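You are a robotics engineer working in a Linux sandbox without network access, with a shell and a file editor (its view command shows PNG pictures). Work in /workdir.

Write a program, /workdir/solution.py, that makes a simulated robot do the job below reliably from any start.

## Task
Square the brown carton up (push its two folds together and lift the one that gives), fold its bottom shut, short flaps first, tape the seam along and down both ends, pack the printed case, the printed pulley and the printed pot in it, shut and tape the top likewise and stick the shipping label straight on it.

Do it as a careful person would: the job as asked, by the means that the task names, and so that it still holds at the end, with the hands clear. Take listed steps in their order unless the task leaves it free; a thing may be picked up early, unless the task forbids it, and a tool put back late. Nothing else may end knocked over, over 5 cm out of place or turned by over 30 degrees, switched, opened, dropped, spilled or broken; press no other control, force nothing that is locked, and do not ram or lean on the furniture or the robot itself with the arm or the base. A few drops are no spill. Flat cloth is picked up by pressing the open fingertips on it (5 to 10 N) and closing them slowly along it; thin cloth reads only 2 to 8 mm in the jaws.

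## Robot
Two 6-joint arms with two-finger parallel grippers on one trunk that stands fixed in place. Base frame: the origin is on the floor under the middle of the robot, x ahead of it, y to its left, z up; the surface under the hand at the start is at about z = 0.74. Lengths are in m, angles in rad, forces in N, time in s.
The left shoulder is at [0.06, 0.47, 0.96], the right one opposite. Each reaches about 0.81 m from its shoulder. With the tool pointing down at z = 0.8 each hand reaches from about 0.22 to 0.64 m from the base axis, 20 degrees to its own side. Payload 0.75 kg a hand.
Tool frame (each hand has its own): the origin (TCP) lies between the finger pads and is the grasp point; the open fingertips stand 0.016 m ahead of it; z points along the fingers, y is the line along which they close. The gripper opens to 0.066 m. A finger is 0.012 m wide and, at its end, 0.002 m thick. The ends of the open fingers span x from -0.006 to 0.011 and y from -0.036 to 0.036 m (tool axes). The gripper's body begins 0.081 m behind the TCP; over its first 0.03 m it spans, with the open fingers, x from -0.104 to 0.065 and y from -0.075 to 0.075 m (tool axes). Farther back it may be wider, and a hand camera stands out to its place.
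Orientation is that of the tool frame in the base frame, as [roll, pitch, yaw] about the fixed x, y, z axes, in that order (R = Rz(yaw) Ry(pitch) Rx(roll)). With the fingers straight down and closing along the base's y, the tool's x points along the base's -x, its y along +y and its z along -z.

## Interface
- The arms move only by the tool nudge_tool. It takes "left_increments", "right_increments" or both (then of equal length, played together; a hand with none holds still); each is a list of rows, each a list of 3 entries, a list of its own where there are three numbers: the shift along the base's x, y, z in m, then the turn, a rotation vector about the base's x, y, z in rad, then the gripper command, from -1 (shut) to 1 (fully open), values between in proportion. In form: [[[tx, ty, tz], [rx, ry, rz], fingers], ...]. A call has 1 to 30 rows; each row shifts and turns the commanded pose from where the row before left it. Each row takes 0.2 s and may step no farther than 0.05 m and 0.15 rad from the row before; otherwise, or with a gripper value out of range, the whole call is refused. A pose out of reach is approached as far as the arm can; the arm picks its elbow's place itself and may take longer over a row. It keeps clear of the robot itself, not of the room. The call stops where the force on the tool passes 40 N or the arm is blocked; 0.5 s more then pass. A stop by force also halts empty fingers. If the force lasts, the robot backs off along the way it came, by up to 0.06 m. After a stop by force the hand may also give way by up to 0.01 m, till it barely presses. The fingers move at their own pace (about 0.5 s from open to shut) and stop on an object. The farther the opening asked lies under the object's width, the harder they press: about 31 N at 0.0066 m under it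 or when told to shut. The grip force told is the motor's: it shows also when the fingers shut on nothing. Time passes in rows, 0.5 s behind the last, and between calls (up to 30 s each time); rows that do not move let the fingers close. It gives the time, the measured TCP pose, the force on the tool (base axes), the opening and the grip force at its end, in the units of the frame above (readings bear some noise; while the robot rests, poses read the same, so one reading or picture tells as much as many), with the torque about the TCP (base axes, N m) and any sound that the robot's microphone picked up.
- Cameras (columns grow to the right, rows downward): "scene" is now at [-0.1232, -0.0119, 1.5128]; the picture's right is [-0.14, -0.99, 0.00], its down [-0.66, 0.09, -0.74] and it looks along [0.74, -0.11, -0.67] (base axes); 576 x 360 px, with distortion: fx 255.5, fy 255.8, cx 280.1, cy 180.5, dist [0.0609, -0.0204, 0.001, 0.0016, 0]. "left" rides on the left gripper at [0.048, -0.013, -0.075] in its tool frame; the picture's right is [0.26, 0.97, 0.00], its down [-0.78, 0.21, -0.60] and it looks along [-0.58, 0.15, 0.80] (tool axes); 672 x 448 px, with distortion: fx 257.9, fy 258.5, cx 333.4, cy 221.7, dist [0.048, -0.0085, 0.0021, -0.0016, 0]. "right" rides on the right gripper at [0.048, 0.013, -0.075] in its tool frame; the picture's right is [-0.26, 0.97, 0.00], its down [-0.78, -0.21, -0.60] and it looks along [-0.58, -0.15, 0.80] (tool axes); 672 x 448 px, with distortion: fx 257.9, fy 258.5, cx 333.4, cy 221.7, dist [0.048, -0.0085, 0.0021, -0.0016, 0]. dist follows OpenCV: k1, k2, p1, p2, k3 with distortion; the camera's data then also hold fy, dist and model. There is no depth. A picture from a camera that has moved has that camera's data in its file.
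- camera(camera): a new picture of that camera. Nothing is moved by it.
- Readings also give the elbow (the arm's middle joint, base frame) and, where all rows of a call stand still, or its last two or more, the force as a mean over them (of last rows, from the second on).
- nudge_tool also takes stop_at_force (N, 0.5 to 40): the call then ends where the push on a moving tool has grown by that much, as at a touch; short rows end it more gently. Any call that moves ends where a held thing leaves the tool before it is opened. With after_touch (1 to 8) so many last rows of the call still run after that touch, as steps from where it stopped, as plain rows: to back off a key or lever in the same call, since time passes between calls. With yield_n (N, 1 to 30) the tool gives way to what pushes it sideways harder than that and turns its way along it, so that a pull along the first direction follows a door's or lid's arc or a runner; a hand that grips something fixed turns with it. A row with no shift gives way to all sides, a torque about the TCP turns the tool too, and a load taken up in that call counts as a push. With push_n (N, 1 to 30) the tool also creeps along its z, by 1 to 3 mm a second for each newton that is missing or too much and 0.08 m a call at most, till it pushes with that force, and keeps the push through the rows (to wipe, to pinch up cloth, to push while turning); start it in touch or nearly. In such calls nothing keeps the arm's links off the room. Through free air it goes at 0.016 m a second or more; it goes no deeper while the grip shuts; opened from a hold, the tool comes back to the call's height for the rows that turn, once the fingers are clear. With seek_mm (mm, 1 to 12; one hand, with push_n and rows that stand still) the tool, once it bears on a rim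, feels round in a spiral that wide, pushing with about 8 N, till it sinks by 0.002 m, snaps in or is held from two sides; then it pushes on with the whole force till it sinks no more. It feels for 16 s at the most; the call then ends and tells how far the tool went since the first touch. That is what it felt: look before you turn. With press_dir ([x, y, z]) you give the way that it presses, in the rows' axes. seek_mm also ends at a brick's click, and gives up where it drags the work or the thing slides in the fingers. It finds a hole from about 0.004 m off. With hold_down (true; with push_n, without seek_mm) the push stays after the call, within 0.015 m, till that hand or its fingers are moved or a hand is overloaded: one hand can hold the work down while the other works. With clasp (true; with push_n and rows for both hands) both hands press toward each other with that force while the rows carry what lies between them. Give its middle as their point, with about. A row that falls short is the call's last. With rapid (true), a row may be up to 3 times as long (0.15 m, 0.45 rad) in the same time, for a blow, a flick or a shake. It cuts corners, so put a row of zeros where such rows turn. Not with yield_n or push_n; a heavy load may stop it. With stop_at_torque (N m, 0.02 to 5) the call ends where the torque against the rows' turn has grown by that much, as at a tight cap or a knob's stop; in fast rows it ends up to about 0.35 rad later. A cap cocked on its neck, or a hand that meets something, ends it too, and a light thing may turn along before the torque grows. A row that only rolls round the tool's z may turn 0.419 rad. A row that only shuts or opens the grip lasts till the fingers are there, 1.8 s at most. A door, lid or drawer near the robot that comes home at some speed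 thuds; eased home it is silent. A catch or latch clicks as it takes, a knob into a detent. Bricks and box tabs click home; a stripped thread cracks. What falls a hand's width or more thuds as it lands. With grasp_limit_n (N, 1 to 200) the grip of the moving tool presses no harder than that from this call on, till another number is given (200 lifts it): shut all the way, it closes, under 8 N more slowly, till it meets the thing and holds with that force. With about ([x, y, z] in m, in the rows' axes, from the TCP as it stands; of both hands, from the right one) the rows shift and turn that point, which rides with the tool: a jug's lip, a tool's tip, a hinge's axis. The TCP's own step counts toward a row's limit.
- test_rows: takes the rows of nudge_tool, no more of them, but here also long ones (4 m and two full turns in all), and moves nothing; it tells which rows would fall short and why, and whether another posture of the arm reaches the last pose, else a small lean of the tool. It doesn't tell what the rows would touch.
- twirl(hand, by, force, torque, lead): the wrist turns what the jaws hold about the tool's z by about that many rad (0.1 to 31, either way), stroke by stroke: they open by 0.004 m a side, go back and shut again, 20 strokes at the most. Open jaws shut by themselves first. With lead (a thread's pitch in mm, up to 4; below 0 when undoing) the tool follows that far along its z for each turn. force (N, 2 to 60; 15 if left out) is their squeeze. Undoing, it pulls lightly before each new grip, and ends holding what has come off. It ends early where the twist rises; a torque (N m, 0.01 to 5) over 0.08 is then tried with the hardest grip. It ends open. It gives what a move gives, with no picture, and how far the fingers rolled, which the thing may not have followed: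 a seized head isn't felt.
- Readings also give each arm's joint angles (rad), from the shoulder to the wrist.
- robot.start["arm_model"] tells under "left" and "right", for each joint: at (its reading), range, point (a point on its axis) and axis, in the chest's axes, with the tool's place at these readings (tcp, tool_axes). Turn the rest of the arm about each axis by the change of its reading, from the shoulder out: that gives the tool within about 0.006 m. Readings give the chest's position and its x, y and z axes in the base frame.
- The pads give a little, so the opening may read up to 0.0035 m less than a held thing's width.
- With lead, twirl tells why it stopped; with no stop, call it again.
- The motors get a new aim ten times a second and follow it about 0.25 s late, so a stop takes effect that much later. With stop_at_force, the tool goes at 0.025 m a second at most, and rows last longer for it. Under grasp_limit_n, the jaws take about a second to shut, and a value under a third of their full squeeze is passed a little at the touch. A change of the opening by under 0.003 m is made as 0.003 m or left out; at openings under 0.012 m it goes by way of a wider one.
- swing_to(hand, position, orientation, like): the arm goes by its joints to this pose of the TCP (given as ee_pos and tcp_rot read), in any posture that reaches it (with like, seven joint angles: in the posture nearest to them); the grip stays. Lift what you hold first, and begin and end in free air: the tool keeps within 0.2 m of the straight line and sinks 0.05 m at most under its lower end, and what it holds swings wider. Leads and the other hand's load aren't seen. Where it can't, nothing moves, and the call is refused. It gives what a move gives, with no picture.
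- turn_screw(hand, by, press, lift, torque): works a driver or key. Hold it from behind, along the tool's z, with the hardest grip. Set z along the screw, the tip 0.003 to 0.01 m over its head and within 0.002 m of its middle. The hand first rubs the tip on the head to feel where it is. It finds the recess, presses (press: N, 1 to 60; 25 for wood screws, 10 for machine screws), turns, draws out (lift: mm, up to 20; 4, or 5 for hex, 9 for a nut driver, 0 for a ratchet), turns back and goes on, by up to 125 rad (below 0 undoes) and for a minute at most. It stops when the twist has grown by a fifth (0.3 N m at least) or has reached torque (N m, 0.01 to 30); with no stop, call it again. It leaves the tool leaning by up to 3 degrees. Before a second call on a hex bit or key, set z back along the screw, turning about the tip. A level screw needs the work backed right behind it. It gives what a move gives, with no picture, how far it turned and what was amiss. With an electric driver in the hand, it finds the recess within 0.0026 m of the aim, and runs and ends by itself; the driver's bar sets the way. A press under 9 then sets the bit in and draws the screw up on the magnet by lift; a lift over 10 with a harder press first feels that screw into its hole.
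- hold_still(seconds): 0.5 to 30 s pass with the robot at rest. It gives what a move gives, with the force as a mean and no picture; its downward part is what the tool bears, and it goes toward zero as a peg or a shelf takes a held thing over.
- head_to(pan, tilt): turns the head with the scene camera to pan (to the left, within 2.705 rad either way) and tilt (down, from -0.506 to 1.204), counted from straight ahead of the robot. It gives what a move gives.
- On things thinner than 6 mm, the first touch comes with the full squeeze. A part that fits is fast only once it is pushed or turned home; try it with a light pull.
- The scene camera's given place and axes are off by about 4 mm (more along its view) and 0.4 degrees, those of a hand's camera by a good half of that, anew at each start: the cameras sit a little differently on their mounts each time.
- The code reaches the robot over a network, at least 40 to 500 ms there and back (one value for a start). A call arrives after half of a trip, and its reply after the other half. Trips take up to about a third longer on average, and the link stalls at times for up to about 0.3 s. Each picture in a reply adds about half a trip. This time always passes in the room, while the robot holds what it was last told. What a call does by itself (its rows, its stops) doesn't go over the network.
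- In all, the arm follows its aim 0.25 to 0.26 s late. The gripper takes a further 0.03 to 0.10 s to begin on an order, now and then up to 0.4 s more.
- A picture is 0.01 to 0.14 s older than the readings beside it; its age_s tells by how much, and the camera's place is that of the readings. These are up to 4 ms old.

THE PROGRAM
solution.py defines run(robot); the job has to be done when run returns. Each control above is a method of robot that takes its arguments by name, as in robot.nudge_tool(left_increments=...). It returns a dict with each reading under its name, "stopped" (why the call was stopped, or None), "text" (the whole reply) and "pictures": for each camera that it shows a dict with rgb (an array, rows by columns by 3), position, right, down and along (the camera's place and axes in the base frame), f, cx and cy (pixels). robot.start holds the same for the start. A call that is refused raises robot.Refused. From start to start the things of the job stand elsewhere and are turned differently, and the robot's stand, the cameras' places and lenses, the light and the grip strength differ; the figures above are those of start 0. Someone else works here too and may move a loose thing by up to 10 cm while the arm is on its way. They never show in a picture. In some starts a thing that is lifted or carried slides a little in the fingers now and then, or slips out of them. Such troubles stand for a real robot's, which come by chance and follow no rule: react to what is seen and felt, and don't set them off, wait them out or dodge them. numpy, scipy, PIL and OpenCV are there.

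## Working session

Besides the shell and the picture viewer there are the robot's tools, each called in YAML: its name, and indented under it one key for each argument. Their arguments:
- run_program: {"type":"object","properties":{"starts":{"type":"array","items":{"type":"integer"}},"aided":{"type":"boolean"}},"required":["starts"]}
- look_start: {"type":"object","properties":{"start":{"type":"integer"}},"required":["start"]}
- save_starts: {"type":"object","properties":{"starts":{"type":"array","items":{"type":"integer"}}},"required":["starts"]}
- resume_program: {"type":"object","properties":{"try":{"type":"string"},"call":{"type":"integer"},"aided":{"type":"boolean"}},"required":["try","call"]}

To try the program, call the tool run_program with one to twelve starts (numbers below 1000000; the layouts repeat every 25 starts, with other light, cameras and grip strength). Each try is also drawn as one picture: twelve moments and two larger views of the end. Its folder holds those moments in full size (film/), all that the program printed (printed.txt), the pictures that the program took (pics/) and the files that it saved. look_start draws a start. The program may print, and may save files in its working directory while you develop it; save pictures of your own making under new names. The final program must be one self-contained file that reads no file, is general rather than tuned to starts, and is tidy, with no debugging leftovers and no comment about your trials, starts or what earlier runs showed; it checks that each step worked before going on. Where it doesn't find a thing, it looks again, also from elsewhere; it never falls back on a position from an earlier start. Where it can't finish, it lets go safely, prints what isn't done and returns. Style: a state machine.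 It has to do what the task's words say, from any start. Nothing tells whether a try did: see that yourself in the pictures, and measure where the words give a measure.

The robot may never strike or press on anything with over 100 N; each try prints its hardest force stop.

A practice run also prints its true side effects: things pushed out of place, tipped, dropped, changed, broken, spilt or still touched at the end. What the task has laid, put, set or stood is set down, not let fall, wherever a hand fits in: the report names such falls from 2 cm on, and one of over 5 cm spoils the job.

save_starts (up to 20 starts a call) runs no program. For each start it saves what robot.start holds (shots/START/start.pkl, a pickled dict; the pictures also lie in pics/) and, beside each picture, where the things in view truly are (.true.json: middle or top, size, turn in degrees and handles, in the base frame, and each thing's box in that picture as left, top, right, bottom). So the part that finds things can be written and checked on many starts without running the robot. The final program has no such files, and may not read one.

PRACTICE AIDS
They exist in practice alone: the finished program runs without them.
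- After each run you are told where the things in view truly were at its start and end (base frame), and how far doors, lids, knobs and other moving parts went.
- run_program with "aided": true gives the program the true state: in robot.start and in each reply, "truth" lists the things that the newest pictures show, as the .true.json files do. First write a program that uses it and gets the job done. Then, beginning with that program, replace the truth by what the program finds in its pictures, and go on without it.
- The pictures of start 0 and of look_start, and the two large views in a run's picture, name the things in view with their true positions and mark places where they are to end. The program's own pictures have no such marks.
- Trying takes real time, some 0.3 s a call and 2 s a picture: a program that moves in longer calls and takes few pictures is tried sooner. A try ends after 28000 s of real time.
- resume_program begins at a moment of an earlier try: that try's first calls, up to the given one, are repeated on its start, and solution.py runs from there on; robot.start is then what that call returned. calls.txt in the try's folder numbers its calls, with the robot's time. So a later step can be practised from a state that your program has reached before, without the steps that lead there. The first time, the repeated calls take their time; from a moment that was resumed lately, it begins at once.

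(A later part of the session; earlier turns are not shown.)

resume_program:
  try: "runs/067_start11"
  call: 37
  aided: true

```text
start 11: the program ran to its end; ended at 132 s after 27 calls; force stops 0; side effects: none; picture: runs/069_start11/film.png
truly, at the start (base frame, m): brown carton middle [0.369, -0.047, 0.742], turned -83.0 degrees; printed case middle [0.399, 0.246, 0.763], turned -71.0 degrees; brown carton inside top [0.325, -0.052, 0.818], turned -83.0 degrees; printed pulley middle [0.491, 0.268, 0.764], turned -77.0 degrees; printed pot middle [0.583, 0.29, 0.769], turned -77.0 degrees; shipping label middle [0.557, -0.312, 0.815], turned -107.0 degrees; brown carton left wall middle [0.365, -0.012, 0.748], turned to 2.0 degrees (shut 90.0, open 0.0); brown carton front bottom flap middle [0.281, -0.058, 0.742], turned to 0.0 degrees (shut 90.0, open 0.0); brown carton left bottom flap middle [0.281, -0.023, 0.748], turned to 0.0 degrees (shut 90.0, open 0.0); brown carton back wall middle [0.389, -0.195, 0.751], turned to 178.0 degrees (shut 90.0, open 0.0); brown carton back bottom flap middle [0.301, -0.207, 0.751], turned to 0.0 degrees (shut 90.0, open 0.0); brown carton left top flap middle [0.449, -0.001, 0.748], turned to 0.0 degrees (shut 90.0, open 0.0); brown carton front top flap middle [0.458, -0.035, 0.742], turned to 0.0 degrees (shut 90.0, open 0.0); brown carton back top flap middle [0.477, -0.184, 0.751], turned to 0.0 degrees (shut 90.0, open 0.0); parts board middle [0.491, 0.268, 0.744], turned -77.0 degrees; label feeder middle [0.582, -0.319, 0.777], turned -107.0 degrees
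truly, at the end (base frame, m): brown carton middle [0.372, -0.152, 0.742], turned -99.0 degrees; printed case middle [0.399, 0.246, 0.763], turned -71.0 degrees; printed pulley middle [0.491, 0.268, 0.764], turned -77.0 degrees; printed pot middle [0.583, 0.29, 0.769], turned -77.0 degrees; shipping label middle [0.557, -0.312, 0.815], turned -107.0 degrees; brown carton back wall middle [0.369, -0.173, 0.894], turned to 98.0 degrees (shut 90.0, open 0.0); brown carton right bottom flap middle [0.269, -0.259, 0.818], turned to 0.0 degrees (shut 90.0, open 0.0); brown carton right top flap middle [0.436, -0.286, 0.818], turned to 0.0 degrees (shut 90.0, open 0.0); brown carton back bottom flap middle [0.281, -0.158, 0.894], turned to 0.0 degrees (shut 90.0, open 0.0); brown carton back top flap middle [0.457, -0.187, 0.894], turned to 0.0 degrees (shut 90.0, open 0.0); red tape gun middle [0.435, -0.514, 0.769], turned 5.0 degrees
truly, parts that move: brown carton left wall turns from 90 (shut) to 0 (open) degrees: 2 at the start, 2 to 135 on the way, 82 at the end; brown carton front bottom flap turns from 90 (shut) to 0 (open) degrees: 0 at the start, 0 to 0.1 on the way, 0.1 at the end; brown carton left bottom flap turns from 90 (shut) to 0 (open) degrees: 0 at the start, 0 to 0 on the way, 0 at the end; brown carton back wall turns from 90 (shut) to 0 (open) degrees: 178 at the start, 45 to 178 on the way, 98 at the end; brown carton back bottom flap turns from 90 (shut) to 0 (open) degrees: 0 at the start, 0 to 0 on the way, 0 at the end; brown carton left top flap turns from 90 (shut) to 0 (open) degrees: 0 at the start, 0 to 0 on the way, 0 at the end; brown carton front top flap turns from 90 (shut) to 0 (open) degrees: 0 at the start, 0 to 0.2 on the way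, 0.2 at the end; brown carton back top flap turns from 90 (shut) to 0 (open) degrees: 0 at the start, 0 to 0 on the way, 0 at the end
#46 touch l:lag[0 3 4] F[-14  13  15] r:lag[3 1 4] F[-10  -7  23]  T:[ 382 -115  747] y-99 s2 u_z0.01 v_z-0.00
{'left': np.float64(0.0007569285994619701), 'right': np.float64(0.0001373719292562213)}
#47 0.03 r:lag[ 0  1 -2] F[-1 -1 -8]  T:[ 382 -115  747] y-99 s2 u_z0.01 v_z-0.00
#48 0.022 r:lag[1 0 0] F[-6 -2  4]  T:[ 382 -115  747] y-99 s2 u_z0.01 v_z-0.00
#49 0.014 r:lag[0 0 0] F[-6 -3  4]  T:[ 382 -115  747] y-99 s2 u_z0.01 v_z0.00
#50 in l:lag[2 2 5] F[-3  4 12] r:lag[ 2 -5 -1] F[ -7 -11   6]  T:[ 385 -102  747] y-100 s2 u_z0.00 v_z0.00
#51 press l:lag[2 3 5] F[-4 14 16] r:lag[ 3 -4  0] F[-11 -23   5]  T:[ 386 -101  747] y-100 s2 u_z0.00 v_z-0.00
#52 0.0144 l:lag[2 3 5] F[-4 14 17] r:lag[3 3 5] F[ -3 -13  -2]  T:[388 -91 785] y-100 s32 u_z0.00 v_z-0.00
#54 45 l:lag[4 4 1] F[-7 24  5] r:lag[3 2 6] F[ -2 -11   1]  T:[ 384 -121  798] y-100 s45 u_z-0.00 v_z0.00
#55 65 l:lag[5 5 0] F[ 3 11  5] r:lag[2 0 6] F[ -7 -13  10]  T:[ 381 -134  812] y-100 s64 u_z-0.01 v_z0.00
#56 85 l:lag[6 6 1] F[3 9 3] r:lag[ 2  3 10] F[ -6 -10  15]  T:[ 382 -133  821] y-100 s84 u_z-0.03 v_z-0.00
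#57 away l:lag[-1  2 -4] F[ 7 -5 -6] r:lag[ 3  4 10] F[-4 -8 14]  T:[ 378 -131  818] y-98 s82 u_z0.00 v_z-0.00
#58 100 r:lag[ 2  3 12] F[-3 -6 14]  T:[ 381 -112  818] y-98 s97 u_z0.00 v_z-0.00
#59 115 r:lag[ 2  9 12] F[-2 -1 14]  T:[384 -90 812] y-98 s115 u_z-0.00 v_z-0.00
#60 125 r:lag[-2  4  1] F[-6 -7  4]  T:[382 -92 799] y-99 s132 u_z-0.00 v_z0.00
#61 135 r:lag[ 1 -1 13] F[-10 -16  17]  T:[388 -81 796] y-99 s135 u_z-0.00 v_z0.00
#62 off r:lag[-1  0  0] F[ 0  1 -6]  T:[ 371 -162  818] y-99 s82 u_z0.00 v_z-0.00
#64 see C[ 376 -162]y-99s82 0.567  T:[ 370 -163  819] y-99 s82 u_z-0.00 v_z0.00
== #64 t=131 stand_up
```

```bash
cd /workdir; ls; wc -l src/* dev/*; cat src/a_base.py src/b_arm.py
```

```text
__pycache__
dev
pics
runs
shots
solution.py
src
start0
    88 src/a_base.py
   306 src/b_arm.py
   137 src/c_view.py
   154 src/d_carton.py
   109 src/e_things.py
    41 src/f_room.py
    81 src/g_paths.py
   224 src/h_job.py
   387 dev/L.pkl
    16 dev/an1.py
    12 dev/an2.py
    67 dev/an3.py
    13 dev/an4.py
    18 dev/an5.py
    34 dev/an6.py
    31 dev/an7.py
    16 dev/an8.py
     2 dev/build.sh
    12 dev/crop.py
    44 dev/dry.py
    43 dev/geo.py
   100 dev/hooks.py
    34 dev/kin.py
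    26 dev/lay.py
    10 dev/lib0.py
    17 dev/mont.py
    50 dev/off.py
   194 dev/st.py
     5 dev/vcat.py
    21 dev/vis0.py
   179 dev/xlib.py
  2471 total
"""Squares up a flat carton, tapes its bottom, packs three parts, tapes its top and labels it."""
import itertools

import cv2
import numpy as np
from scipy import ndimage, optimize
from scipy.spatial.transform import Rotation

X, Y, Z = np.eye(3)
LEVEL = np.array([1.0, 1.0, 0.0])
HANDS = ("left", "right")
TABLE = 0.74
TIP = np.array([0.004, 0.0, 0.016])     # middle of the fingertips' ends, tool frame
rad, deg, norm = np.radians, np.degrees, np.linalg.norm


class Failed(Exception):
    """A step did not have the result it should have."""


# ---------------------------------------------------------------- geometry

def vec(*values):
    return np.array(values, float)


def unit(v):
    return np.asarray(v, float) / norm(v)


def heading(angle):
    return vec(np.cos(angle), np.sin(angle), 0)


def bearing(v):
    return float(np.arctan2(v[1], v[0]))


def wrap(angle, period=2 * np.pi):
    return (angle + period / 2) % period - period / 2


def spin(rotvec):
    return cv2.Rodrigues(np.asarray(rotvec, float))[0]


def turn(axis, angle):
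    return spin(unit(axis) * angle)


def rotvec(R):
    return Rotation.from_matrix(R).as_rotvec()


def axes(z, x):
    """Rotation with this z axis, and its x axis as near to x as can be."""
    z = unit(z)
    x = unit(x - z * (x @ z))
    return np.column_stack([x, np.cross(z, x), z])


def tilted(way, degrees):
    """Tool leaning from straight down toward a level direction, camera underneath."""
    a = rad(degrees)
    return axes(way * np.sin(a) - Z * np.cos(a), -way * np.cos(a) - Z * np.sin(a))


def tip_at(point, R, tip=TIP):
    """Tool pose that puts a point of the tool at a point of the room."""
    return point - R @ tip, R


def shifted(pose, by):
    return pose[0] + by, pose[1]


def between(a, b, f):
    return a[0] + (b[0] - a[0]) * f, spin(rotvec(b[1] @ a[1].T) * f) @ a[1]


def about_y(a):
    c, s = np.cos(a), np.sin(a)
    return np.array([[c, 0, s], [0, 1, 0], [-s, 0, c]])


def about_z(a):
    c, s = np.cos(a), np.sin(a)
    return np.array([[c, -s, 0], [s, c, 0], [0, 0, 1]])


# ---------------------------------------------------------------- arms

class Arm:
    """Kinematics of one arm, and the allowance that its soft, sticky joints need.

    Joint angles are counted about +z, +y, +y, +z, +y, +z of the upright arm.
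    """
    JOINTS = [0, 1, 3, 4, 5, 6]
    FRICTION = vec(0.0033, 0.017, 0.008, 0.0038, 0.0055, 0.004)     # rad that a joint trails
    SAG = vec(0, 0.045, 0.015, 0.05, 0.02, 0)                       # rad for each metre of lever
    GIVE = vec(0.008, 0.004, 0.0045, 0.024, 0.014, 0.06)            # rad for each N m

    def __init__(self, name, model, chest):
        self.name = name
        mirror = np.sign(model["axis"][0][2])
        self.signs = vec(mirror, 1, 1, mirror, 1, mirror)
        self.limits = np.sort(np.array(model["range"])[self.JOINTS] * self.signs[:, None])
        points = np.array(model["point"])[self.JOINTS] + chest
        self.shoulder = points[1]
        upper = points[2] - points[1]
        self.upper = norm(upper)
        self.crook = np.arctan2(norm(upper[:2]), upper[2]) - model["at"][1]
        self.fore = norm(points[4] - points[2])
        self.hand = norm(np.array(model["tcp"]) + chest - points[4])
        self.goal = self.q = self.sent = None       # wanted joints, reached joints, commanded pose
        self.way = np.zeros(6)                      # last direction of each joint
        self.trim = np.zeros(6)
        self.offset = np.zeros(6)                   # true joints less read joints
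        self.mount = np.zeros(6)                    # shift and turn of the hand's camera
        self.load = 0.0, TIP                        # weight carried, and its place in the tool's axes
        self.push, self.point = np.zeros(3), TIP    # force to bring to bear, and where
        self.grip = 1.0

    def chain(self, q):
        """Tool pose, and the 6 x 6 Jacobian about the TCP."""
        base = about_z(q[0])
        elbow = self.shoulder + base @ about_y(q[1] + self.crook)[:, 2] * self.upper
        fore = base @ about_y(q[1] + q[2])
        wrist = elbow + fore[:, 2] * self.fore
        rolled = fore @ about_z(q[3])
        R = rolled @ about_y(q[4]) @ about_z(q[5])
        p = wrist + R[:, 2] * self.hand
        lines = np.array([Z, base[:, 1], base[:, 1], fore[:, 2], rolled[:, 1], R[:, 2]])
        points = np.array([self.shoulder, self.shoulder, elbow, wrist, wrist, wrist])
        return (p, R), np.vstack([np.cross(lines, p - points).T, lines.T])

    def pose(self, q=None):
        return self.chain(self.goal if q is None else q)[0]

    def solve(self, pose, bend):
        """Joints for a pose with the wrist bent to this side, or None if it is out of reach."""
        p, R = pose
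        d = p - R[:, 2] * self.hand - self.shoulder
        cos = (d @ d - self.upper ** 2 - self.fore ** 2) / (2 * self.upper * self.fore)
        if abs(cos) >= 1:
            return None
        e = np.arccos(cos)
        q0 = np.arctan2(d[1], d[0])
        lift = np.arctan2(np.hypot(d[0], d[1]), d[2])
        lift -= np.arctan2(self.fore * np.sin(e), self.upper + self.fore * cos)
        M = (about_z(q0) @ about_y(lift + e)).T @ R
        return vec(q0, lift - self.crook, e + self.crook,
                   np.arctan2(bend * M[1, 2], bend * M[0, 2]),
                   bend * np.arccos(np.clip(M[2, 2], -1, 1)),
                   np.arctan2(bend * M[2, 1], -bend * M[2, 0]))

    def follow(self, poses, q):
        """Joints along a dense path that begins at q, or None."""
        path = []
        for pose in poses:
            new = self.solve(pose, np.sign(q[4]))
            if new is None:
                return None
            q = q + wrap(new - q)
            path.append(q)

    def margin(self, path):
        """Least distance (rad) of joints from their limits, a straight elbow and a straight wrist."""
        if path is None:
            return -1.0
        path = np.atleast_2d(path)
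        return min((path - self.limits[:, 0]).min(), (self.limits[:, 1] - path).min(),
                   path[:, 2].min() - self.crook - 0.3, np.abs(path[:, 4]).min() - 0.1)

    def camera(self, view, offset, mount):
        """Where the hand's camera was for a picture, given the errors of the joints and its mount."""
        (p0, R0), (p, R) = self.pose(view.joints), self.pose(view.joints + offset)
        return (p + R @ (R0.T @ (view.given[0] - p0) + mount[:3]),
                R @ spin(mount[3:]) @ R0.T @ view.given[1])

    def command(self, q, last):
        """The pose to command so that the arm, coming from `last`, gets to q."""
        self.way = np.clip(self.way + (q - last) / 0.003, -1, 1)
        (_, R), J = self.chain(q)
        torque = sum(np.r_[force, np.cross(R @ point, force)] @ J
                     for force, point in ((self.load[0] * Z, self.load[1]), (self.push, self.point)))
        q = q + self.FRICTION * self.way + self.SAG * J[2] + self.GIVE * torque + self.trim
        return self.pose(np.clip(q - self.offset, self.limits[:, 0] + 0.005, self.limits[:, 1] - 0.005))


def densify(poses, step=0.03, angle=0.12):
    dense = [poses[0]]
    for a, b in zip(poses, poses[1:]):
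        n = int(max(norm(b[0] - a[0]) / step, norm(rotvec(b[1] @ a[1].T)) / angle)) + 1
        dense += [between(a, b, (i + 1) / n) for i in range(n)]
    return dense


class Body:
    """Moves the two arms and keeps the newest readings."""

    def __init__(self, robot):
        self.robot = robot
        chest = np.array(robot.start["chest position"], float)
        self.arms = {h: Arm(h, robot.start["arm_model"][h], chest) for h in HANDS}
        self.heard = []
        self.gains = {}                             # colour balance of each camera
        self.head = None                            # corrected pose of the head's camera
        self.take(robot.start)
        for arm in self.arms.values():
            arm.goal, arm.sent = arm.q, arm.pose(arm.q)

    def take(self, reply):
        self.reply = {k: v for k, v in reply.items() if k != "pictures"}
        for h, arm in self.arms.items():
            arm.q = np.array(reply[h + "_joint angles"])[Arm.JOINTS] * arm.signs + arm.offset
        for line in reply["text"].splitlines():
            if line.startswith("heard:"):
                self.heard += [word.strip() for word in line[6:].split(",")]

    def where(self, hand):
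        return self.arms[hand].pose(self.arms[hand].q)

    def goal(self, hand):
        return self.arms[hand].pose()

    def lag(self, hand):
        """How far the fingertips stand off the place they were sent to."""
        (p, R), (p0, R0) = self.where(hand), self.goal(hand)
        return p + R @ TIP - p0 - R0 @ TIP

    def width(self, hand):
        return self.reply[hand + "_gripper_width"]

    def force(self, hand):
        return np.array(self.reply[hand + "_ft_force"])

    def play(self, paths, grip=None, push=None, **options):
        """Runs joint paths, one row each 0.2 s. A shorter path waits at its end.

        Meanwhile the hands' pushes change evenly to those given.
        """
        for h, value in (grip or {}).items():
            self.arms[h].grip = value
            paths.setdefault(h, [self.arms[h].goal])
        for h in push or {}:
            paths.setdefault(h, [self.arms[h].goal] * 4)
        count = max(len(path) for path in paths.values())
        rows = {h: [] for h in paths}
        for i in range(count):
            steps = {}
            for h, path in paths.items():
                arm = self.arms[h]
                q = path[min(i, len(path) - 1)]
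                arm.push = arm.push + ((push or {}).get(h, arm.push) - arm.push) / (count - i)
                aim = arm.command(q, arm.goal)
                steps[h] = aim[0] - arm.sent[0], rotvec(aim[1] @ arm.sent[1].T)
                arm.goal, arm.sent = q, aim
            n = int(max(max(norm(d) / 0.049, norm(a) / 0.148) for d, a in steps.values())) + 1
            for h, (d, a) in steps.items():
                rows[h] += [[(d / n).tolist(), (a / n).tolist(), float(self.arms[h].grip)]] * n
        for i in range(0, len(rows[h]), 30):
            self.take(self.robot.nudge_tool(
                **{h + "_increments": r[i:i + 30] for h, r in rows.items()}, **options))
            if self.reply["stopped"] or "out of reach" in self.reply["text"]:
                for h in paths:
                    arm = self.arms[h]
                    arm.goal, arm.sent = arm.q, arm.pose(arm.q - arm.offset)
                    arm.way, arm.push = np.zeros(6), np.zeros(3)
                raise Failed("an arm was stopped: %s" % (self.reply["stopped"] or "out of reach"))

    def move(self, left=None, right=None, step=0.03, angle=0.11, grip=None, **options):
        """Straight lines through poses; the hands reach their nth poses together."""
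        ways = {h: [w] if isinstance(w, tuple) else list(w)
                for h, w in zip(HANDS, (left, right)) if w is not None}
        last = {h: self.goal(h) for h in ways}
        dense = {h: [] for h in ways}
        for k in range(max(map(len, ways.values()), default=0)):
            aim = {h: w[min(k, len(w) - 1)] for h, w in ways.items()}
            n = int(max(max(norm(aim[h][0] - last[h][0]) / step,
                            norm(rotvec(aim[h][1] @ last[h][1].T)) / angle) for h in ways)) + 1
            for h in ways:
                dense[h] += [between(last[h], aim[h], (i + 1) / n) for i in range(n)]
            last = aim
        paths = {h: self.arms[h].follow(dense[h], self.arms[h].goal) for h in ways}
        for h, path in paths.items():
            if self.arms[h].margin(path) < -0.05:
                raise Failed("the %s arm cannot follow its path" % h)
        self.play(paths, grip, **options)

    def shift(self, hand, by, **options):
        self.move(**{hand: shifted(self.goal(hand), by)}, **options)

    def grip(self, **values):
        self.play({}, values)

    def press(self, **forces):
        self.play({}, push=forces)

    def settle(self, *hands, tolerance=0.002):
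        """In free air: learns what the arms still lack, and makes it up."""
        for attempt in range(3):
            off = [h for h in hands if norm(self.lag(h)) > tolerance]
            if not off:
                return
            for h in off:
                arm = self.arms[h]
                error = arm.goal - arm.q
                wrong = np.abs(error) > 0.002
                # a joint that merely ran on at the end of a quick move tells nothing
                arm.trim = np.clip(arm.trim + 0.8 * error * wrong * ((error * arm.way > 0) | (attempt > 0)),
                                   -0.08, 0.08)
                arm.way = np.where(wrong, np.sign(error), arm.way)
            self.play({h: [self.arms[h].goal] for h in off})

    def touch(self, *hands, way=-Z, step=0.0025, most=0.025):
        """Steps on until the hands bear on something."""
        free = {h: self.lag(h) @ way for h in hands}
        for _ in range(int(most / step)):
            before = {h: self.lag(h) @ way for h in free}
            self.move(**{h: shifted(self.goal(h), step * way) for h in free})
            now = {h: self.lag(h) @ way for h in free}
            free = {h: max(free[h], now[h]) for h in free
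                    if before[h] - now[h] < 0.6 * step or min(free[h], 0) - now[h] < 0.003}
            if not free:
                return
        raise Failed("nothing was felt where something should be")

    def swing(self, hand, q):
        """By the robot's own planner; the only way to bend the wrist to its other side."""
        arm = self.arms[hand]
        p, R = arm.pose(q - arm.offset)
        way = np.sign(q - arm.q)
        self.take(self.robot.swing_to(
            hand=hand, position=p.tolist(), orientation=Rotation.from_matrix(R).as_euler("xyz").tolist(),
            like=np.insert(q * arm.signs, 2, 0).tolist()))
        arm.goal, arm.sent, arm.way = q, (p, R), way
        if np.abs(arm.q - q).max() > 0.3:
            raise Failed("the %s arm did not reach its posture" % hand)

    def best_posture(self, hand, poses):
        """The joints at the first pose from which the whole path can be followed best, with their margin."""
        arm = self.arms[hand]
        dense, best = densify(poses, 0.06, 0.25), (-np.inf, -1.0, None)
        for bend in (1, -1):
            q = arm.solve(dense[0], bend)
            margin = arm.margin(None if q is None else arm.follow(dense, q))
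            if margin > -0.05:
                best = max(best, (min(margin, 0.2) + 0.1 * (bend * arm.goal[4] > 0), margin, q), key=lambda b: b[0])
        return best[1:]

    def posture(self, hand, poses):
        q = self.best_posture(hand, poses)[1]
        if q is None:
            raise Failed("the %s arm cannot reach there" % hand)
        return q

    def route(self, hand, q):
        """Joint path to q: the fingertips go straight while the wrist joints turn evenly."""
        arm = self.arms[hand]
        q0, p0, p1 = arm.goal, arm.pose()[0], arm.pose(q)[0]
        n = int(max(np.abs(q - q0)[3:].sum() / 0.2, np.abs(q - q0).max() / 0.11, norm(p1 - p0) / 0.04)) + 2
        path = []
        for f in np.arange(1, n + 1) / n:
            now = q0 + (q - q0) * f
            for _ in range(4):
                (p, _), J = arm.chain(now)
                J = J[:3, :3]
                now[:3] += J.T @ np.linalg.solve(J @ J.T + 1e-3 * np.eye(3), p0 + (p1 - p0) * f - p)
                now[2] = max(now[2], min(q0[2], q[2], 0.7))
            path.append(now)
        return path

    def go(self, grip=None, **targets):
        """Through free air to joint postures, or to the beginning of paths."""
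        paths = {}
        for h, target in targets.items():
            q = target if isinstance(target, np.ndarray) else self.posture(
                h, [target] if isinstance(target, tuple) else target)
            if q[4] * self.arms[h].goal[4] < 0:
                self.swing(h, q)
            paths[h] = self.route(h, q)
        self.play(paths, grip)

    def picture(self, camera):
        view = View(self.robot.camera(camera=camera)["pictures"][camera], self.gains.get(camera, 1.0))
        if camera in HANDS:
            arm = self.arms[camera]
            view.joints = arm.q - arm.offset
            view.p, view.R = arm.camera(view, arm.offset, arm.mount)
        elif self.head is not None:
            view.p, view.R = self.head
        return view
```

```bash
cd /workdir; cat src/c_view.py src/d_carton.py src/e_things.py
```

```text
# ---------------------------------------------------------------- cameras

class View:
    """An undistorted picture and the pose of its camera."""

    def __init__(self, picture, gains=1.0):
        self.p = np.array(picture["position"], float)
        self.R = Rotation.from_matrix(
            np.column_stack([picture["right"], picture["down"], picture["along"]])).as_matrix()
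        self.given = self.p, self.R
        self.focal = vec(picture["f"], picture.get("fy", picture["f"]))
        self.centre = vec(picture["cx"], picture["cy"])
        K = np.eye(3)
        K[:2, :2], K[:2, 2] = np.diag(self.focal), self.centre
        self.raw = cv2.undistort(np.ascontiguousarray(picture["rgb"]), K,
                                 np.array(picture.get("dist", np.zeros(5)), float))
        self.joints = None
        self.develop(gains)

    def develop(self, gains):
        """Takes out the camera's brightness and colour cast, and finds the edges."""
        self.rgb = np.clip(self.raw * gains, 0, 255).astype(np.uint8)
        self.hsv = cv2.cvtColor(self.rgb, cv2.COLOR_RGB2HSV)
        smooth = cv2.GaussianBlur(self.rgb.astype(np.float32), (0, 0), 0.8) + 8
        # the robot is dark and grey, and so is whatever the picture does not cover
        self.dark = (smooth[..., 0] < 1.3 * smooth[..., 2]) & (smooth.max(2) < 95)
        shade = np.log(smooth @ vec(0.25, 0.35, 0.4).astype(np.float32))
        self.slope = np.dstack([cv2.Sobel(shade, cv2.CV_32F, *order) / 4 for order in ((1, 0), (0, 1))]
                               + [np.ones_like(shade)])
        self.slope[ndimage.binary_dilation(self.dark, iterations=2, border_value=1)] = 0

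    def project(self, points):
        local = (points - self.p) @ self.R
        return local[..., :2] / np.maximum(local[..., 2:], 1e-3) * self.focal + self.centre

    def rays(self, pixels):
        flat = (np.asarray(pixels, float) - self.centre) / self.focal
        return np.concatenate([flat, np.ones(flat.shape[:-1] + (1,))], -1) @ self.R.T

    def on_plane(self, pixels, point, normal=Z):
        rays = self.rays(pixels)
        return self.p + rays * ((point - self.p) @ normal / (rays @ normal))[..., None]

    def sample(self, points, image=None):
        """The picture's values at a 2-d array of points; zero outside it."""
        pixels = self.project(points).astype(np.float32)
        return cv2.remap(self.rgb if image is None else image, pixels, None, cv2.INTER_LINEAR)


def grid(origin, first, second, sizes, step):
    """Points on a plane; the array's rows run along the first axis."""
    a, b = (np.arange(-size / 2, size / 2, step) for size in sizes)
    return origin + a[:, None, None] * first + b[None, :, None] * second


def balance(views):
    """Gains that give the table its usual colour in the pictures of one camera."""
    points = grid(vec(0.48, 0, TABLE), X, Y, (0.36, 0.9), 0.01)
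    rgb = np.vstack([view.sample(points, view.raw).reshape(-1, 3) for view in views]).astype(float)
    gains = vec(200, 168, 126) / np.percentile(rgb[(rgb[:, 0] > 1.15 * rgb[:, 2]) & (rgb[:, 0] > 70)], 70, axis=0)
    for view in views:
        view.develop(gains)
    return gains


def grain_marks(view):
    """Marks in the table's grain: their places as seen from this view, and what they look like."""
    points = grid(vec(0.52, 0, TABLE), X, Y, (0.66, 1.4), 0.001)
    grey = cv2.cvtColor(view.sample(points), cv2.COLOR_RGB2GRAY)
    usable = (grey > 70) & (norm(points - view.p, axis=2) < 0.6)
    keys, looks = cv2.SIFT_create(1500, contrastThreshold=0.01).detectAndCompute(
        grey, cv2.erode(usable.astype(np.uint8), np.ones((13, 13))))
    pixels = np.array([key.pt[::-1] for key in keys]).reshape(-1, 2)
    return points[0, 0] + 0.001 * np.pad(pixels, ((0, 0), (0, 1))), looks


def shared_marks(a, b):
    """Places of the marks that two views have in common, as each of them sees them."""
    near = (np.abs(a[0][:, None, 0] - b[0][:, 0]) < 0.07) & (np.abs(a[0][:, None, 1] - b[0][:, 1]) < 0.07)
    if near.sum() < 1000:
        return None
    pairs = [(m[0].queryIdx, m[0].trainIdx)
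             for m in cv2.BFMatcher().knnMatch(a[1], b[1], 2, mask=near.astype(np.uint8))
             if len(m) == 2 and m[0].distance < 0.75 * m[1].distance]
    if len(pairs) < 15:
        return None
    first, second = (marks[0][list(index)] for marks, index in zip((a, b), zip(*pairs)))
    good = cv2.findHomography(first[:, :2], second[:, :2], cv2.RANSAC, 0.001)[1]
    if good is None or good.sum() < 12:
        return None
    good = np.flatnonzero(good)
    good = good[np.linspace(0, len(good) - 1, min(len(good), 40)).astype(int)]
    return first[good], second[good]


def calibrate(arms, views):
    """Finds the errors of joints and camera mounts that make all views of the table agree.

    views is a list of (hand, View). Returns the numbers of agreeing marks for the two hands.
    """
    marks = [grain_marks(view) for _, view in views]
    index, rays = [], []
    for i, j in itertools.combinations(range(len(views)), 2):
        shared = shared_marks(marks[i], marks[j])
        if shared:
            index += [(i, j)] * len(shared[0])
            rays.append(np.stack([(points - views[k][1].p) @ views[k][1].R
                                  for k, points in zip((i, j), shared)], 1))
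    if not rays:
        return [0, 0]
    index, rays = np.array(index), np.vstack(rays)
    spread = np.tile([0.005, 0.003, 0.003] + [0.04] * 3 + [0.0025] * 3 + [0.005] * 3, 2)
    heights = np.array([view.p[2] for _, view in views])[index].sum(1) - 2 * TABLE

    def errors(x):
        x = dict(zip(HANDS, (x * spread).reshape(2, 12)))
        p, R = map(np.array, zip(*(arms[h].camera(view, x[h][:6], x[h][6:]) for h, view in views)))
        p, d = p[index], np.einsum("nkij,nkj->nki", R[index], rays)
        hits = p[..., :2] + d[..., :2] * (TABLE - p[..., 2:]) / d[..., 2:]
        return (hits[:, 0] - hits[:, 1]) * (heights / (p[..., 2].sum(1) - 2 * TABLE))[:, None]

    x = np.zeros(24)
    for tolerance in (0.03, 0.01, 0.004, 0.002, 0.002, 0.002):
        e = errors(x)
        J = np.array([(errors(x + 1e-4 * dx) - e).ravel() / 1e-4 for dx in np.eye(24)])
        weight = np.repeat(1 / (1 + (norm(e, axis=1) / tolerance) ** 2), 2) / 0.004 ** 2
        x -= np.linalg.solve((J * weight) @ J.T + np.eye(24), (J * weight) @ e.ravel() + x)
    for h, found in zip(HANDS, (x * spread).reshape(2, 12)):
        arm = arms[h]
        arm.goal, arm.q = arm.goal + found[:6] - arm.offset, arm.q + found[:6] - arm.offset
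        arm.offset, arm.mount = found[:6], found[6:]
    for h, view in views:
        view.p, view.R = arms[h].camera(view, arms[h].offset, arms[h].mount)
    agreeing = index[norm(errors(x), axis=1) < 0.003]
    return [sum(views[i][0] == h for i in agreeing.ravel()) for h in HANDS]


# ---------------------------------------------------------------- the carton

class Carton:
    """Where the carton is and how it is folded.

    Its axes: u along its length, v from bottom to top, w from the front wall to the back wall.
    `shear` is the angle between the walls; `flaps` holds how far the short and the long flaps
    are folded in, at the bottom and at the top.
    """
    LENGTH, WIDTH, BOARD = 0.22, 0.15, 0.0035       # inside, and the board's thickness
    SHORT_HINGE, LONG_HINGE, FLAP = 0.0465, 0.0505, 0.0755

    def __init__(self, place, yaw, up, shear=90, flaps=((0, 0), (0, 0))):
        """up: 0 lying on its front wall, -1 bottom up, 1 top up."""
        self.yaw, self.up, self.shear, self.flaps = yaw, up, shear, flaps
        self.u = heading(yaw)
        self.n = np.cross(Z, self.u)
        self.v = up * Z if up else self.n
        self.w = np.cross(self.u, self.v)
        self.R = np.column_stack([self.u, self.v, self.w])
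        if not up:
            height = self.WIDTH / 2 * np.sin(rad(shear)) + self.BOARD
        else:
            height = self.LONG_HINGE + (self.BOARD if flaps[up < 0][1] > 45 else self.FLAP)
        self.centre = vec(place[0], place[1], TABLE + height)
        self.foot = vec(place[0], place[1], TABLE)
        self.lid = self.centre + (self.LONG_HINGE + self.BOARD) * Z

    def but(self, **changes):
        return Carton(**{**dict(place=self.centre, yaw=self.yaw, up=self.up, shear=self.shear,
                                flaps=self.flaps), **changes})

    def folded(self, short, long):
        """The same carton with the flaps of its upper end folded so far."""
        flaps = list(self.flaps)
        flaps[self.up > 0] = short, long
        return self.but(flaps=tuple(flaps))

    def panels(self):
        """Outer faces of walls and flaps, each as a corner, two sides and whether it is a flap."""
        rise = self.u * np.cos(rad(self.shear)) + self.w * np.sin(rad(self.shear))
        corner = self.centre - self.LENGTH / 2 * self.u - self.WIDTH / 2 * rise
        panels = []
        for k, side in enumerate((self.LENGTH * self.u, self.WIDTH * rise,
                                  -self.LENGTH * self.u, -self.WIDTH * rise)):
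            along = unit(side)
            out = np.cross(self.v, along)
            hinge = (self.LONG_HINGE, self.SHORT_HINGE)[k % 2]
            panels.append((corner + self.BOARD * out - hinge * self.v, side, 2 * hinge * self.v, False))
            for end, angles in zip((-self.v, self.v), self.flaps):
                a = rad(angles[1 - k % 2])
                face = out * np.cos(a) + end * np.sin(a)
                panels.append((corner + hinge * end + self.BOARD * face + 0.003 * along, side - 0.006 * along,
                               self.FLAP * (end * np.cos(a) - out * np.sin(a)), True))
            corner = corner + side
        return panels

    def edges(self, spacing=0.012):
        """Points on the edges that show in pictures, and the edges' directions."""
        points, directions = [], []
        for corner, a, b, flap in self.panels():
            lines = [(corner, b), (corner + a, b)]
            if flap:
                lines.append((corner + b, a))
                if abs(unit(b) @ self.v) < 0.8:
                    lines.append((corner, a))
            for start, side in lines:
                count = int(norm(side) / spacing)
                points.append(start + np.outer((np.arange(count) + 0.5) / count, side))
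                directions.append(np.tile(unit(side), (count, 1)))
        return np.vstack(points), np.vstack(directions)

    def outline(self):
        """Points round the carton where it meets the table."""
        half = (self.LENGTH / 2 + self.WIDTH / 2 * abs(np.cos(rad(self.shear))) + self.BOARD,
                self.WIDTH / 2 + self.BOARD if self.up else self.LONG_HINGE + self.FLAP)
        line, ends = np.linspace(-1, 1, 9), np.repeat([-1, 1], 9)
        ring = np.vstack([np.column_stack([np.tile(line, 2), ends]), np.column_stack([ends, np.tile(line, 2)])])
        return self.foot + ring * half @ np.array([self.u, self.n])

    def hides(self, points, eye):
        hidden = np.zeros(len(points), bool)
        sight = eye - points
        for corner, a, b, _ in self.panels():
            normal = unit(np.cross(a, b))
            f = (corner - points) @ normal / (sight @ normal + 1e-9)
            hit = points + f[:, None] * sight - corner
            hidden |= ((f * norm(sight, axis=1) > 0.002) & (f < 1)
                       & (np.abs(hit @ unit(a) - norm(a) / 2) < norm(a) / 2 + 0.002)
                       & (np.abs(hit @ unit(b) - norm(b) / 2) < norm(b) / 2 - 0.001))
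        return hidden


def support(views, carton, shifts=np.zeros((1, 3)), spacing=0.012):
    """How strongly the pictures show the carton's edges, for each shift of the carton."""
    points, directions = carton.edges(spacing)
    total, count = 0.0, 0.0
    for view in views:
        seen = ~carton.hides(points, view.p) & ((points - view.p) @ view.R[:, 2] > 0.05)
        if not seen.any():
            continue
        along = view.project(points[seen] + 0.001 * directions[seen]) - view.project(points[seen])
        along /= norm(along, axis=1, keepdims=True) + 1e-9
        slope = view.sample(points[seen] + shifts[:, None], view.slope)
        across = np.abs(slope[..., 0] * along[:, 1] - slope[..., 1] * along[:, 0])
        askew = np.abs(slope[..., 0] * along[:, 0] + slope[..., 1] * along[:, 1])
        clear = np.maximum(across - askew, 0)
        total += (clear / (clear + 0.08) + 0.2 * (1 - slope[..., 2])).sum(1)
        count += seen.sum()
    return total / max(count, 1)


def search(views, guess, reach, swing, step=0.003, spacing=0.012):
    """The carton near a guess, within so many metres and degrees; and its support."""
    shifts = grid(np.zeros(3), X, Y, np.broadcast_to(2 * np.array(reach) + 1e-6, 2), step).reshape(-1, 3)
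    best = (-1, guess)
    for angle in np.arange(-rad(swing), rad(swing) + 1e-6, step / 0.13):
        carton = guess.but(yaw=guess.yaw + angle)
        scores = support(views, carton, shifts, spacing)
        if scores.max() > best[0]:
            best = scores.max(), carton.but(place=carton.centre + shifts[scores.argmax()])
    return best[::-1]


def strongest(found):
    return max(found, key=lambda pair: pair[1])


def locate(views, guess, reach=0.03, swing=10, shears=(0,)):
    """As search, but finely; and the shear may differ from the guess by one of these angles."""
    rough = strongest(search(views, guess.but(shear=guess.shear + s), reach, swing) for s in shears)[0]
    return strongest(search(views, rough.but(shear=rough.shear + s), 0.003, 1.5, 0.001)
                     for s in ((-3, -1.5, 0, 1.5, 3) if len(shears) > 1 else (0,)))


def find_flat_carton(view):
    """The flat carton: a plain brown oblong on the grained table. Its slots tell which way round it lies."""
    step = 0.005
    points = grid(vec(0.48, 0, TABLE + 0.01), X, Y, (0.8, 1.1), step)
    shade = np.log(view.sample(points).astype(np.float32) + 8)
    grain = np.abs(cv2.Laplacian(shade[..., 2], cv2.CV_32F))
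    brown = (shade[..., 0] - shade[..., 2] > 0.3) & (shade[..., 0] > np.log(80))
    tint = shade[..., 0] - 2 * shade[..., 2]
    likely = brown * (np.clip(1 - grain / 0.06, 0, 1) + np.clip((tint - np.median(tint[brown])) / 0.2, -1, 1))
    cells, best = grid(np.zeros(3), X, Y, (0.505, 0.505), step) + step / 2, (-np.inf,)
    for yaw in np.arange(0, np.pi, rad(3)):
        outside = (np.abs(cells @ about_z(yaw)) - (0.185, 0.126, 1)).max(2)
        scores = cv2.filter2D(likely, -1, 1.0 * (outside < 0) - 0.7 * (np.abs(outside - 0.015) < 0.015),
                              borderType=cv2.BORDER_CONSTANT)
        if scores.max() > best[0]:
            best = scores.max(), points.reshape(-1, 3)[scores.argmax()], yaw
    return strongest(locate([view], Carton(best[1], yaw, 0, 2), 0.03, 8) for yaw in (best[2], best[2] - np.pi))


# ---------------------------------------------------------------- the other things

HUES = {"gun": (0, 7, 125), "pulley": (68, 20, 80), "case": (107, 10, 110), "pot": (131, 12, 90)}
PART_SIZES = {"case": (0.081, 0.053, 0.028), "pulley": (0.052, 0.052, 0.03), "pot": (0.054, 0.054, 0.04)}
PART_FOOT = TABLE + 0.009
LABEL_SIZE, FEEDER_TOP = (0.114, 0.076), TABLE + 0.075
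# The tape gun's axes: x toward its nose, z along its roll.
HUB, HANDLE, ROLLER = vec(0.035, 0.008, 0), vec(-0.094, -0.016, 0), vec(0.141, -0.05, 0)


def coloured(view, name):
    hue, spread, saturation = HUES[name]
    return ((np.abs(wrap(view.hsv[..., 0] - float(hue), 180)) <= spread)
            & (view.hsv[..., 1] > saturation) & (view.hsv[..., 2] > 25))


def patches(view, mask, height, least, most):
    """Patches of a mask over the table whose area (m2) is within bounds, the largest first.

    Each comes as its pixels, laid on the level plane at this height.
    """
    count, labels, stats, _ = cv2.connectedComponentsWithStats(mask.astype(np.uint8))
    found = []
    for k in np.flatnonzero(stats[:, 4] > 15)[1:]:
        pixels = np.argwhere(labels == k)[:, ::-1]
        points = view.on_plane(pixels, height * Z)
        middle = points.mean(0)
        depth = (middle - view.p) @ view.R[:, 2]
        area = len(pixels) * depth ** 3 / view.focal.prod() / norm(middle - view.p)
        if 0.15 < middle[0] < 0.8 and abs(middle[1]) < 0.68 and least < area < most:
            found.append((area, points))
    return [points for _, points in sorted(found, key=lambda f: -f[0])]


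def find_part(view, name):
    """Middle of a part and the bearing of its longer side, or None."""
    found = patches(view, coloured(view, name), PART_FOOT + 0.55 * PART_SIZES[name][2], 0.001, 0.007)
    if not found:
        return None
    outline = cv2.boxPoints(cv2.minAreaRect(found[0][:, :2].astype(np.float32)))
    return found[0].mean(0), bearing(max(outline[1] - outline[0], outline[2] - outline[1], key=norm))


def find_gun(view):
    """Middle and bearing of the lying tape gun, from its red hub and handle; or None."""
    red = patches(view, coloured(view, "gun"), TABLE + 0.056, 0.0015, 0.007)
    for hub, handle in itertools.permutations(red, 2):
        long_hub, long_handle = (np.sqrt(np.linalg.eigvalsh(np.cov(p.T))[-1]) for p in (hub, handle))
        hub, handle = hub.mean(0), view.on_plane(view.project(handle.mean(0)), (TABLE + 0.029) * Z)
        if long_hub < 0.026 < long_handle and abs(norm((hub - handle)[:2]) - norm(HUB - HANDLE)) < 0.015:
            yaw = bearing(hub - handle) - bearing(HUB - HANDLE)
            return vec(*((hub + handle - about_z(yaw) @ (HUB + HANDLE)) / 2)[:2], TABLE + 0.029), yaw
    return None


def whiteness(rgb):
    """1 for white paper, 0 for card, wood and whatever is dark."""
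    rgb = rgb.astype(np.float32) + 1
    return np.clip((rgb[..., 2] / rgb[..., 0] - 0.72) / 0.12, 0, 1) * np.clip((rgb[..., 0] - 100) / 40, 0, 1)


def best_oblong(view, image, near, reach, yaws, step, fit):
    """Where on a level plane an image best shows the label: place, bearing and score.

    fit(mean, outside, x, y) gives the scores; mean(cells) is the image's mean over these cells,
    which lie so far outside the label's outline, at x along it and y across it.
    """
    points = grid(near, X, Y, (2 * reach + 0.18,) * 2, step)
    plane = view.sample(points, image.astype(np.float32))
    cells = grid(np.zeros(3), X, Y, ((2 * int(0.09 / step) + 0.5) * step,) * 2, step) + step / 4
    found = []
    for yaw in yaws:
        x, y, _ = np.moveaxis(cells @ about_z(yaw), 2, 0)
        scores = fit(lambda part: cv2.filter2D(plane, -1, part / part.sum(), borderType=cv2.BORDER_CONSTANT),
                     np.maximum(np.abs(x) - LABEL_SIZE[0] / 2, np.abs(y) - LABEL_SIZE[1] / 2), x, y)
        found.append((points.reshape(-1, 3)[scores.argmax()], yaw, float(scores.max())))
    return max(found, key=lambda f: f[2])


def find_feeder(view):
    """The label on its feeder, by the dark rim round its held end. Its bearing points to that end."""
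    def fit(mean, outside, x, y):
        rim = (np.abs(outside - 0.01) < 0.007) & (x > -0.02)
        sides = [mean(rim & side) for side in (y > 0.04, y < -0.04, x > 0.06)]
        return np.min(sides, 0) - mean(outside < -0.002)

    return best_oblong(view, (view.dark & view.raw.any(2)) - whiteness(view.rgb), vec(0.55, 0, FEEDER_TOP), 0.4,
                       rad(np.arange(-90, 90, 4)), 0.003, fit)


def find_label(view, near, yaw, reach=0.02, swing=10):
    """The white label near a place, by its outline."""
    def fit(mean, outside, x, y):
        return mean(np.abs(outside + 0.002) < 0.002) - mean(np.abs(outside - 0.002) < 0.002)

    return best_oblong(view, whiteness(view.rgb), near, reach,
                       yaw + rad(np.arange(-swing, swing + 0.1, 1)), 0.001, fit)


def table_limits(view):
    """The x of the table's front edge, and of the white leaflet or wall behind the work."""
    points = grid(vec(0.55, 0, TABLE), X, Y, (0.8, 0.8), 0.004)
    rgb = view.sample(points).astype(np.float32)
    wood = (rgb[..., 0] > 1.2 * rgb[..., 2]) & (rgb[..., 0] > 130)
    white = ndimage.binary_opening(whiteness(rgb) > 0.5, np.ones((1, 30)))
    xs = points[:, 0, 0]
    return xs[(wood.mean(1) > 0.5).argmax()], xs[((white.any(1) & (xs > 0.6)) | (xs > 0.85)).argmax()]
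```

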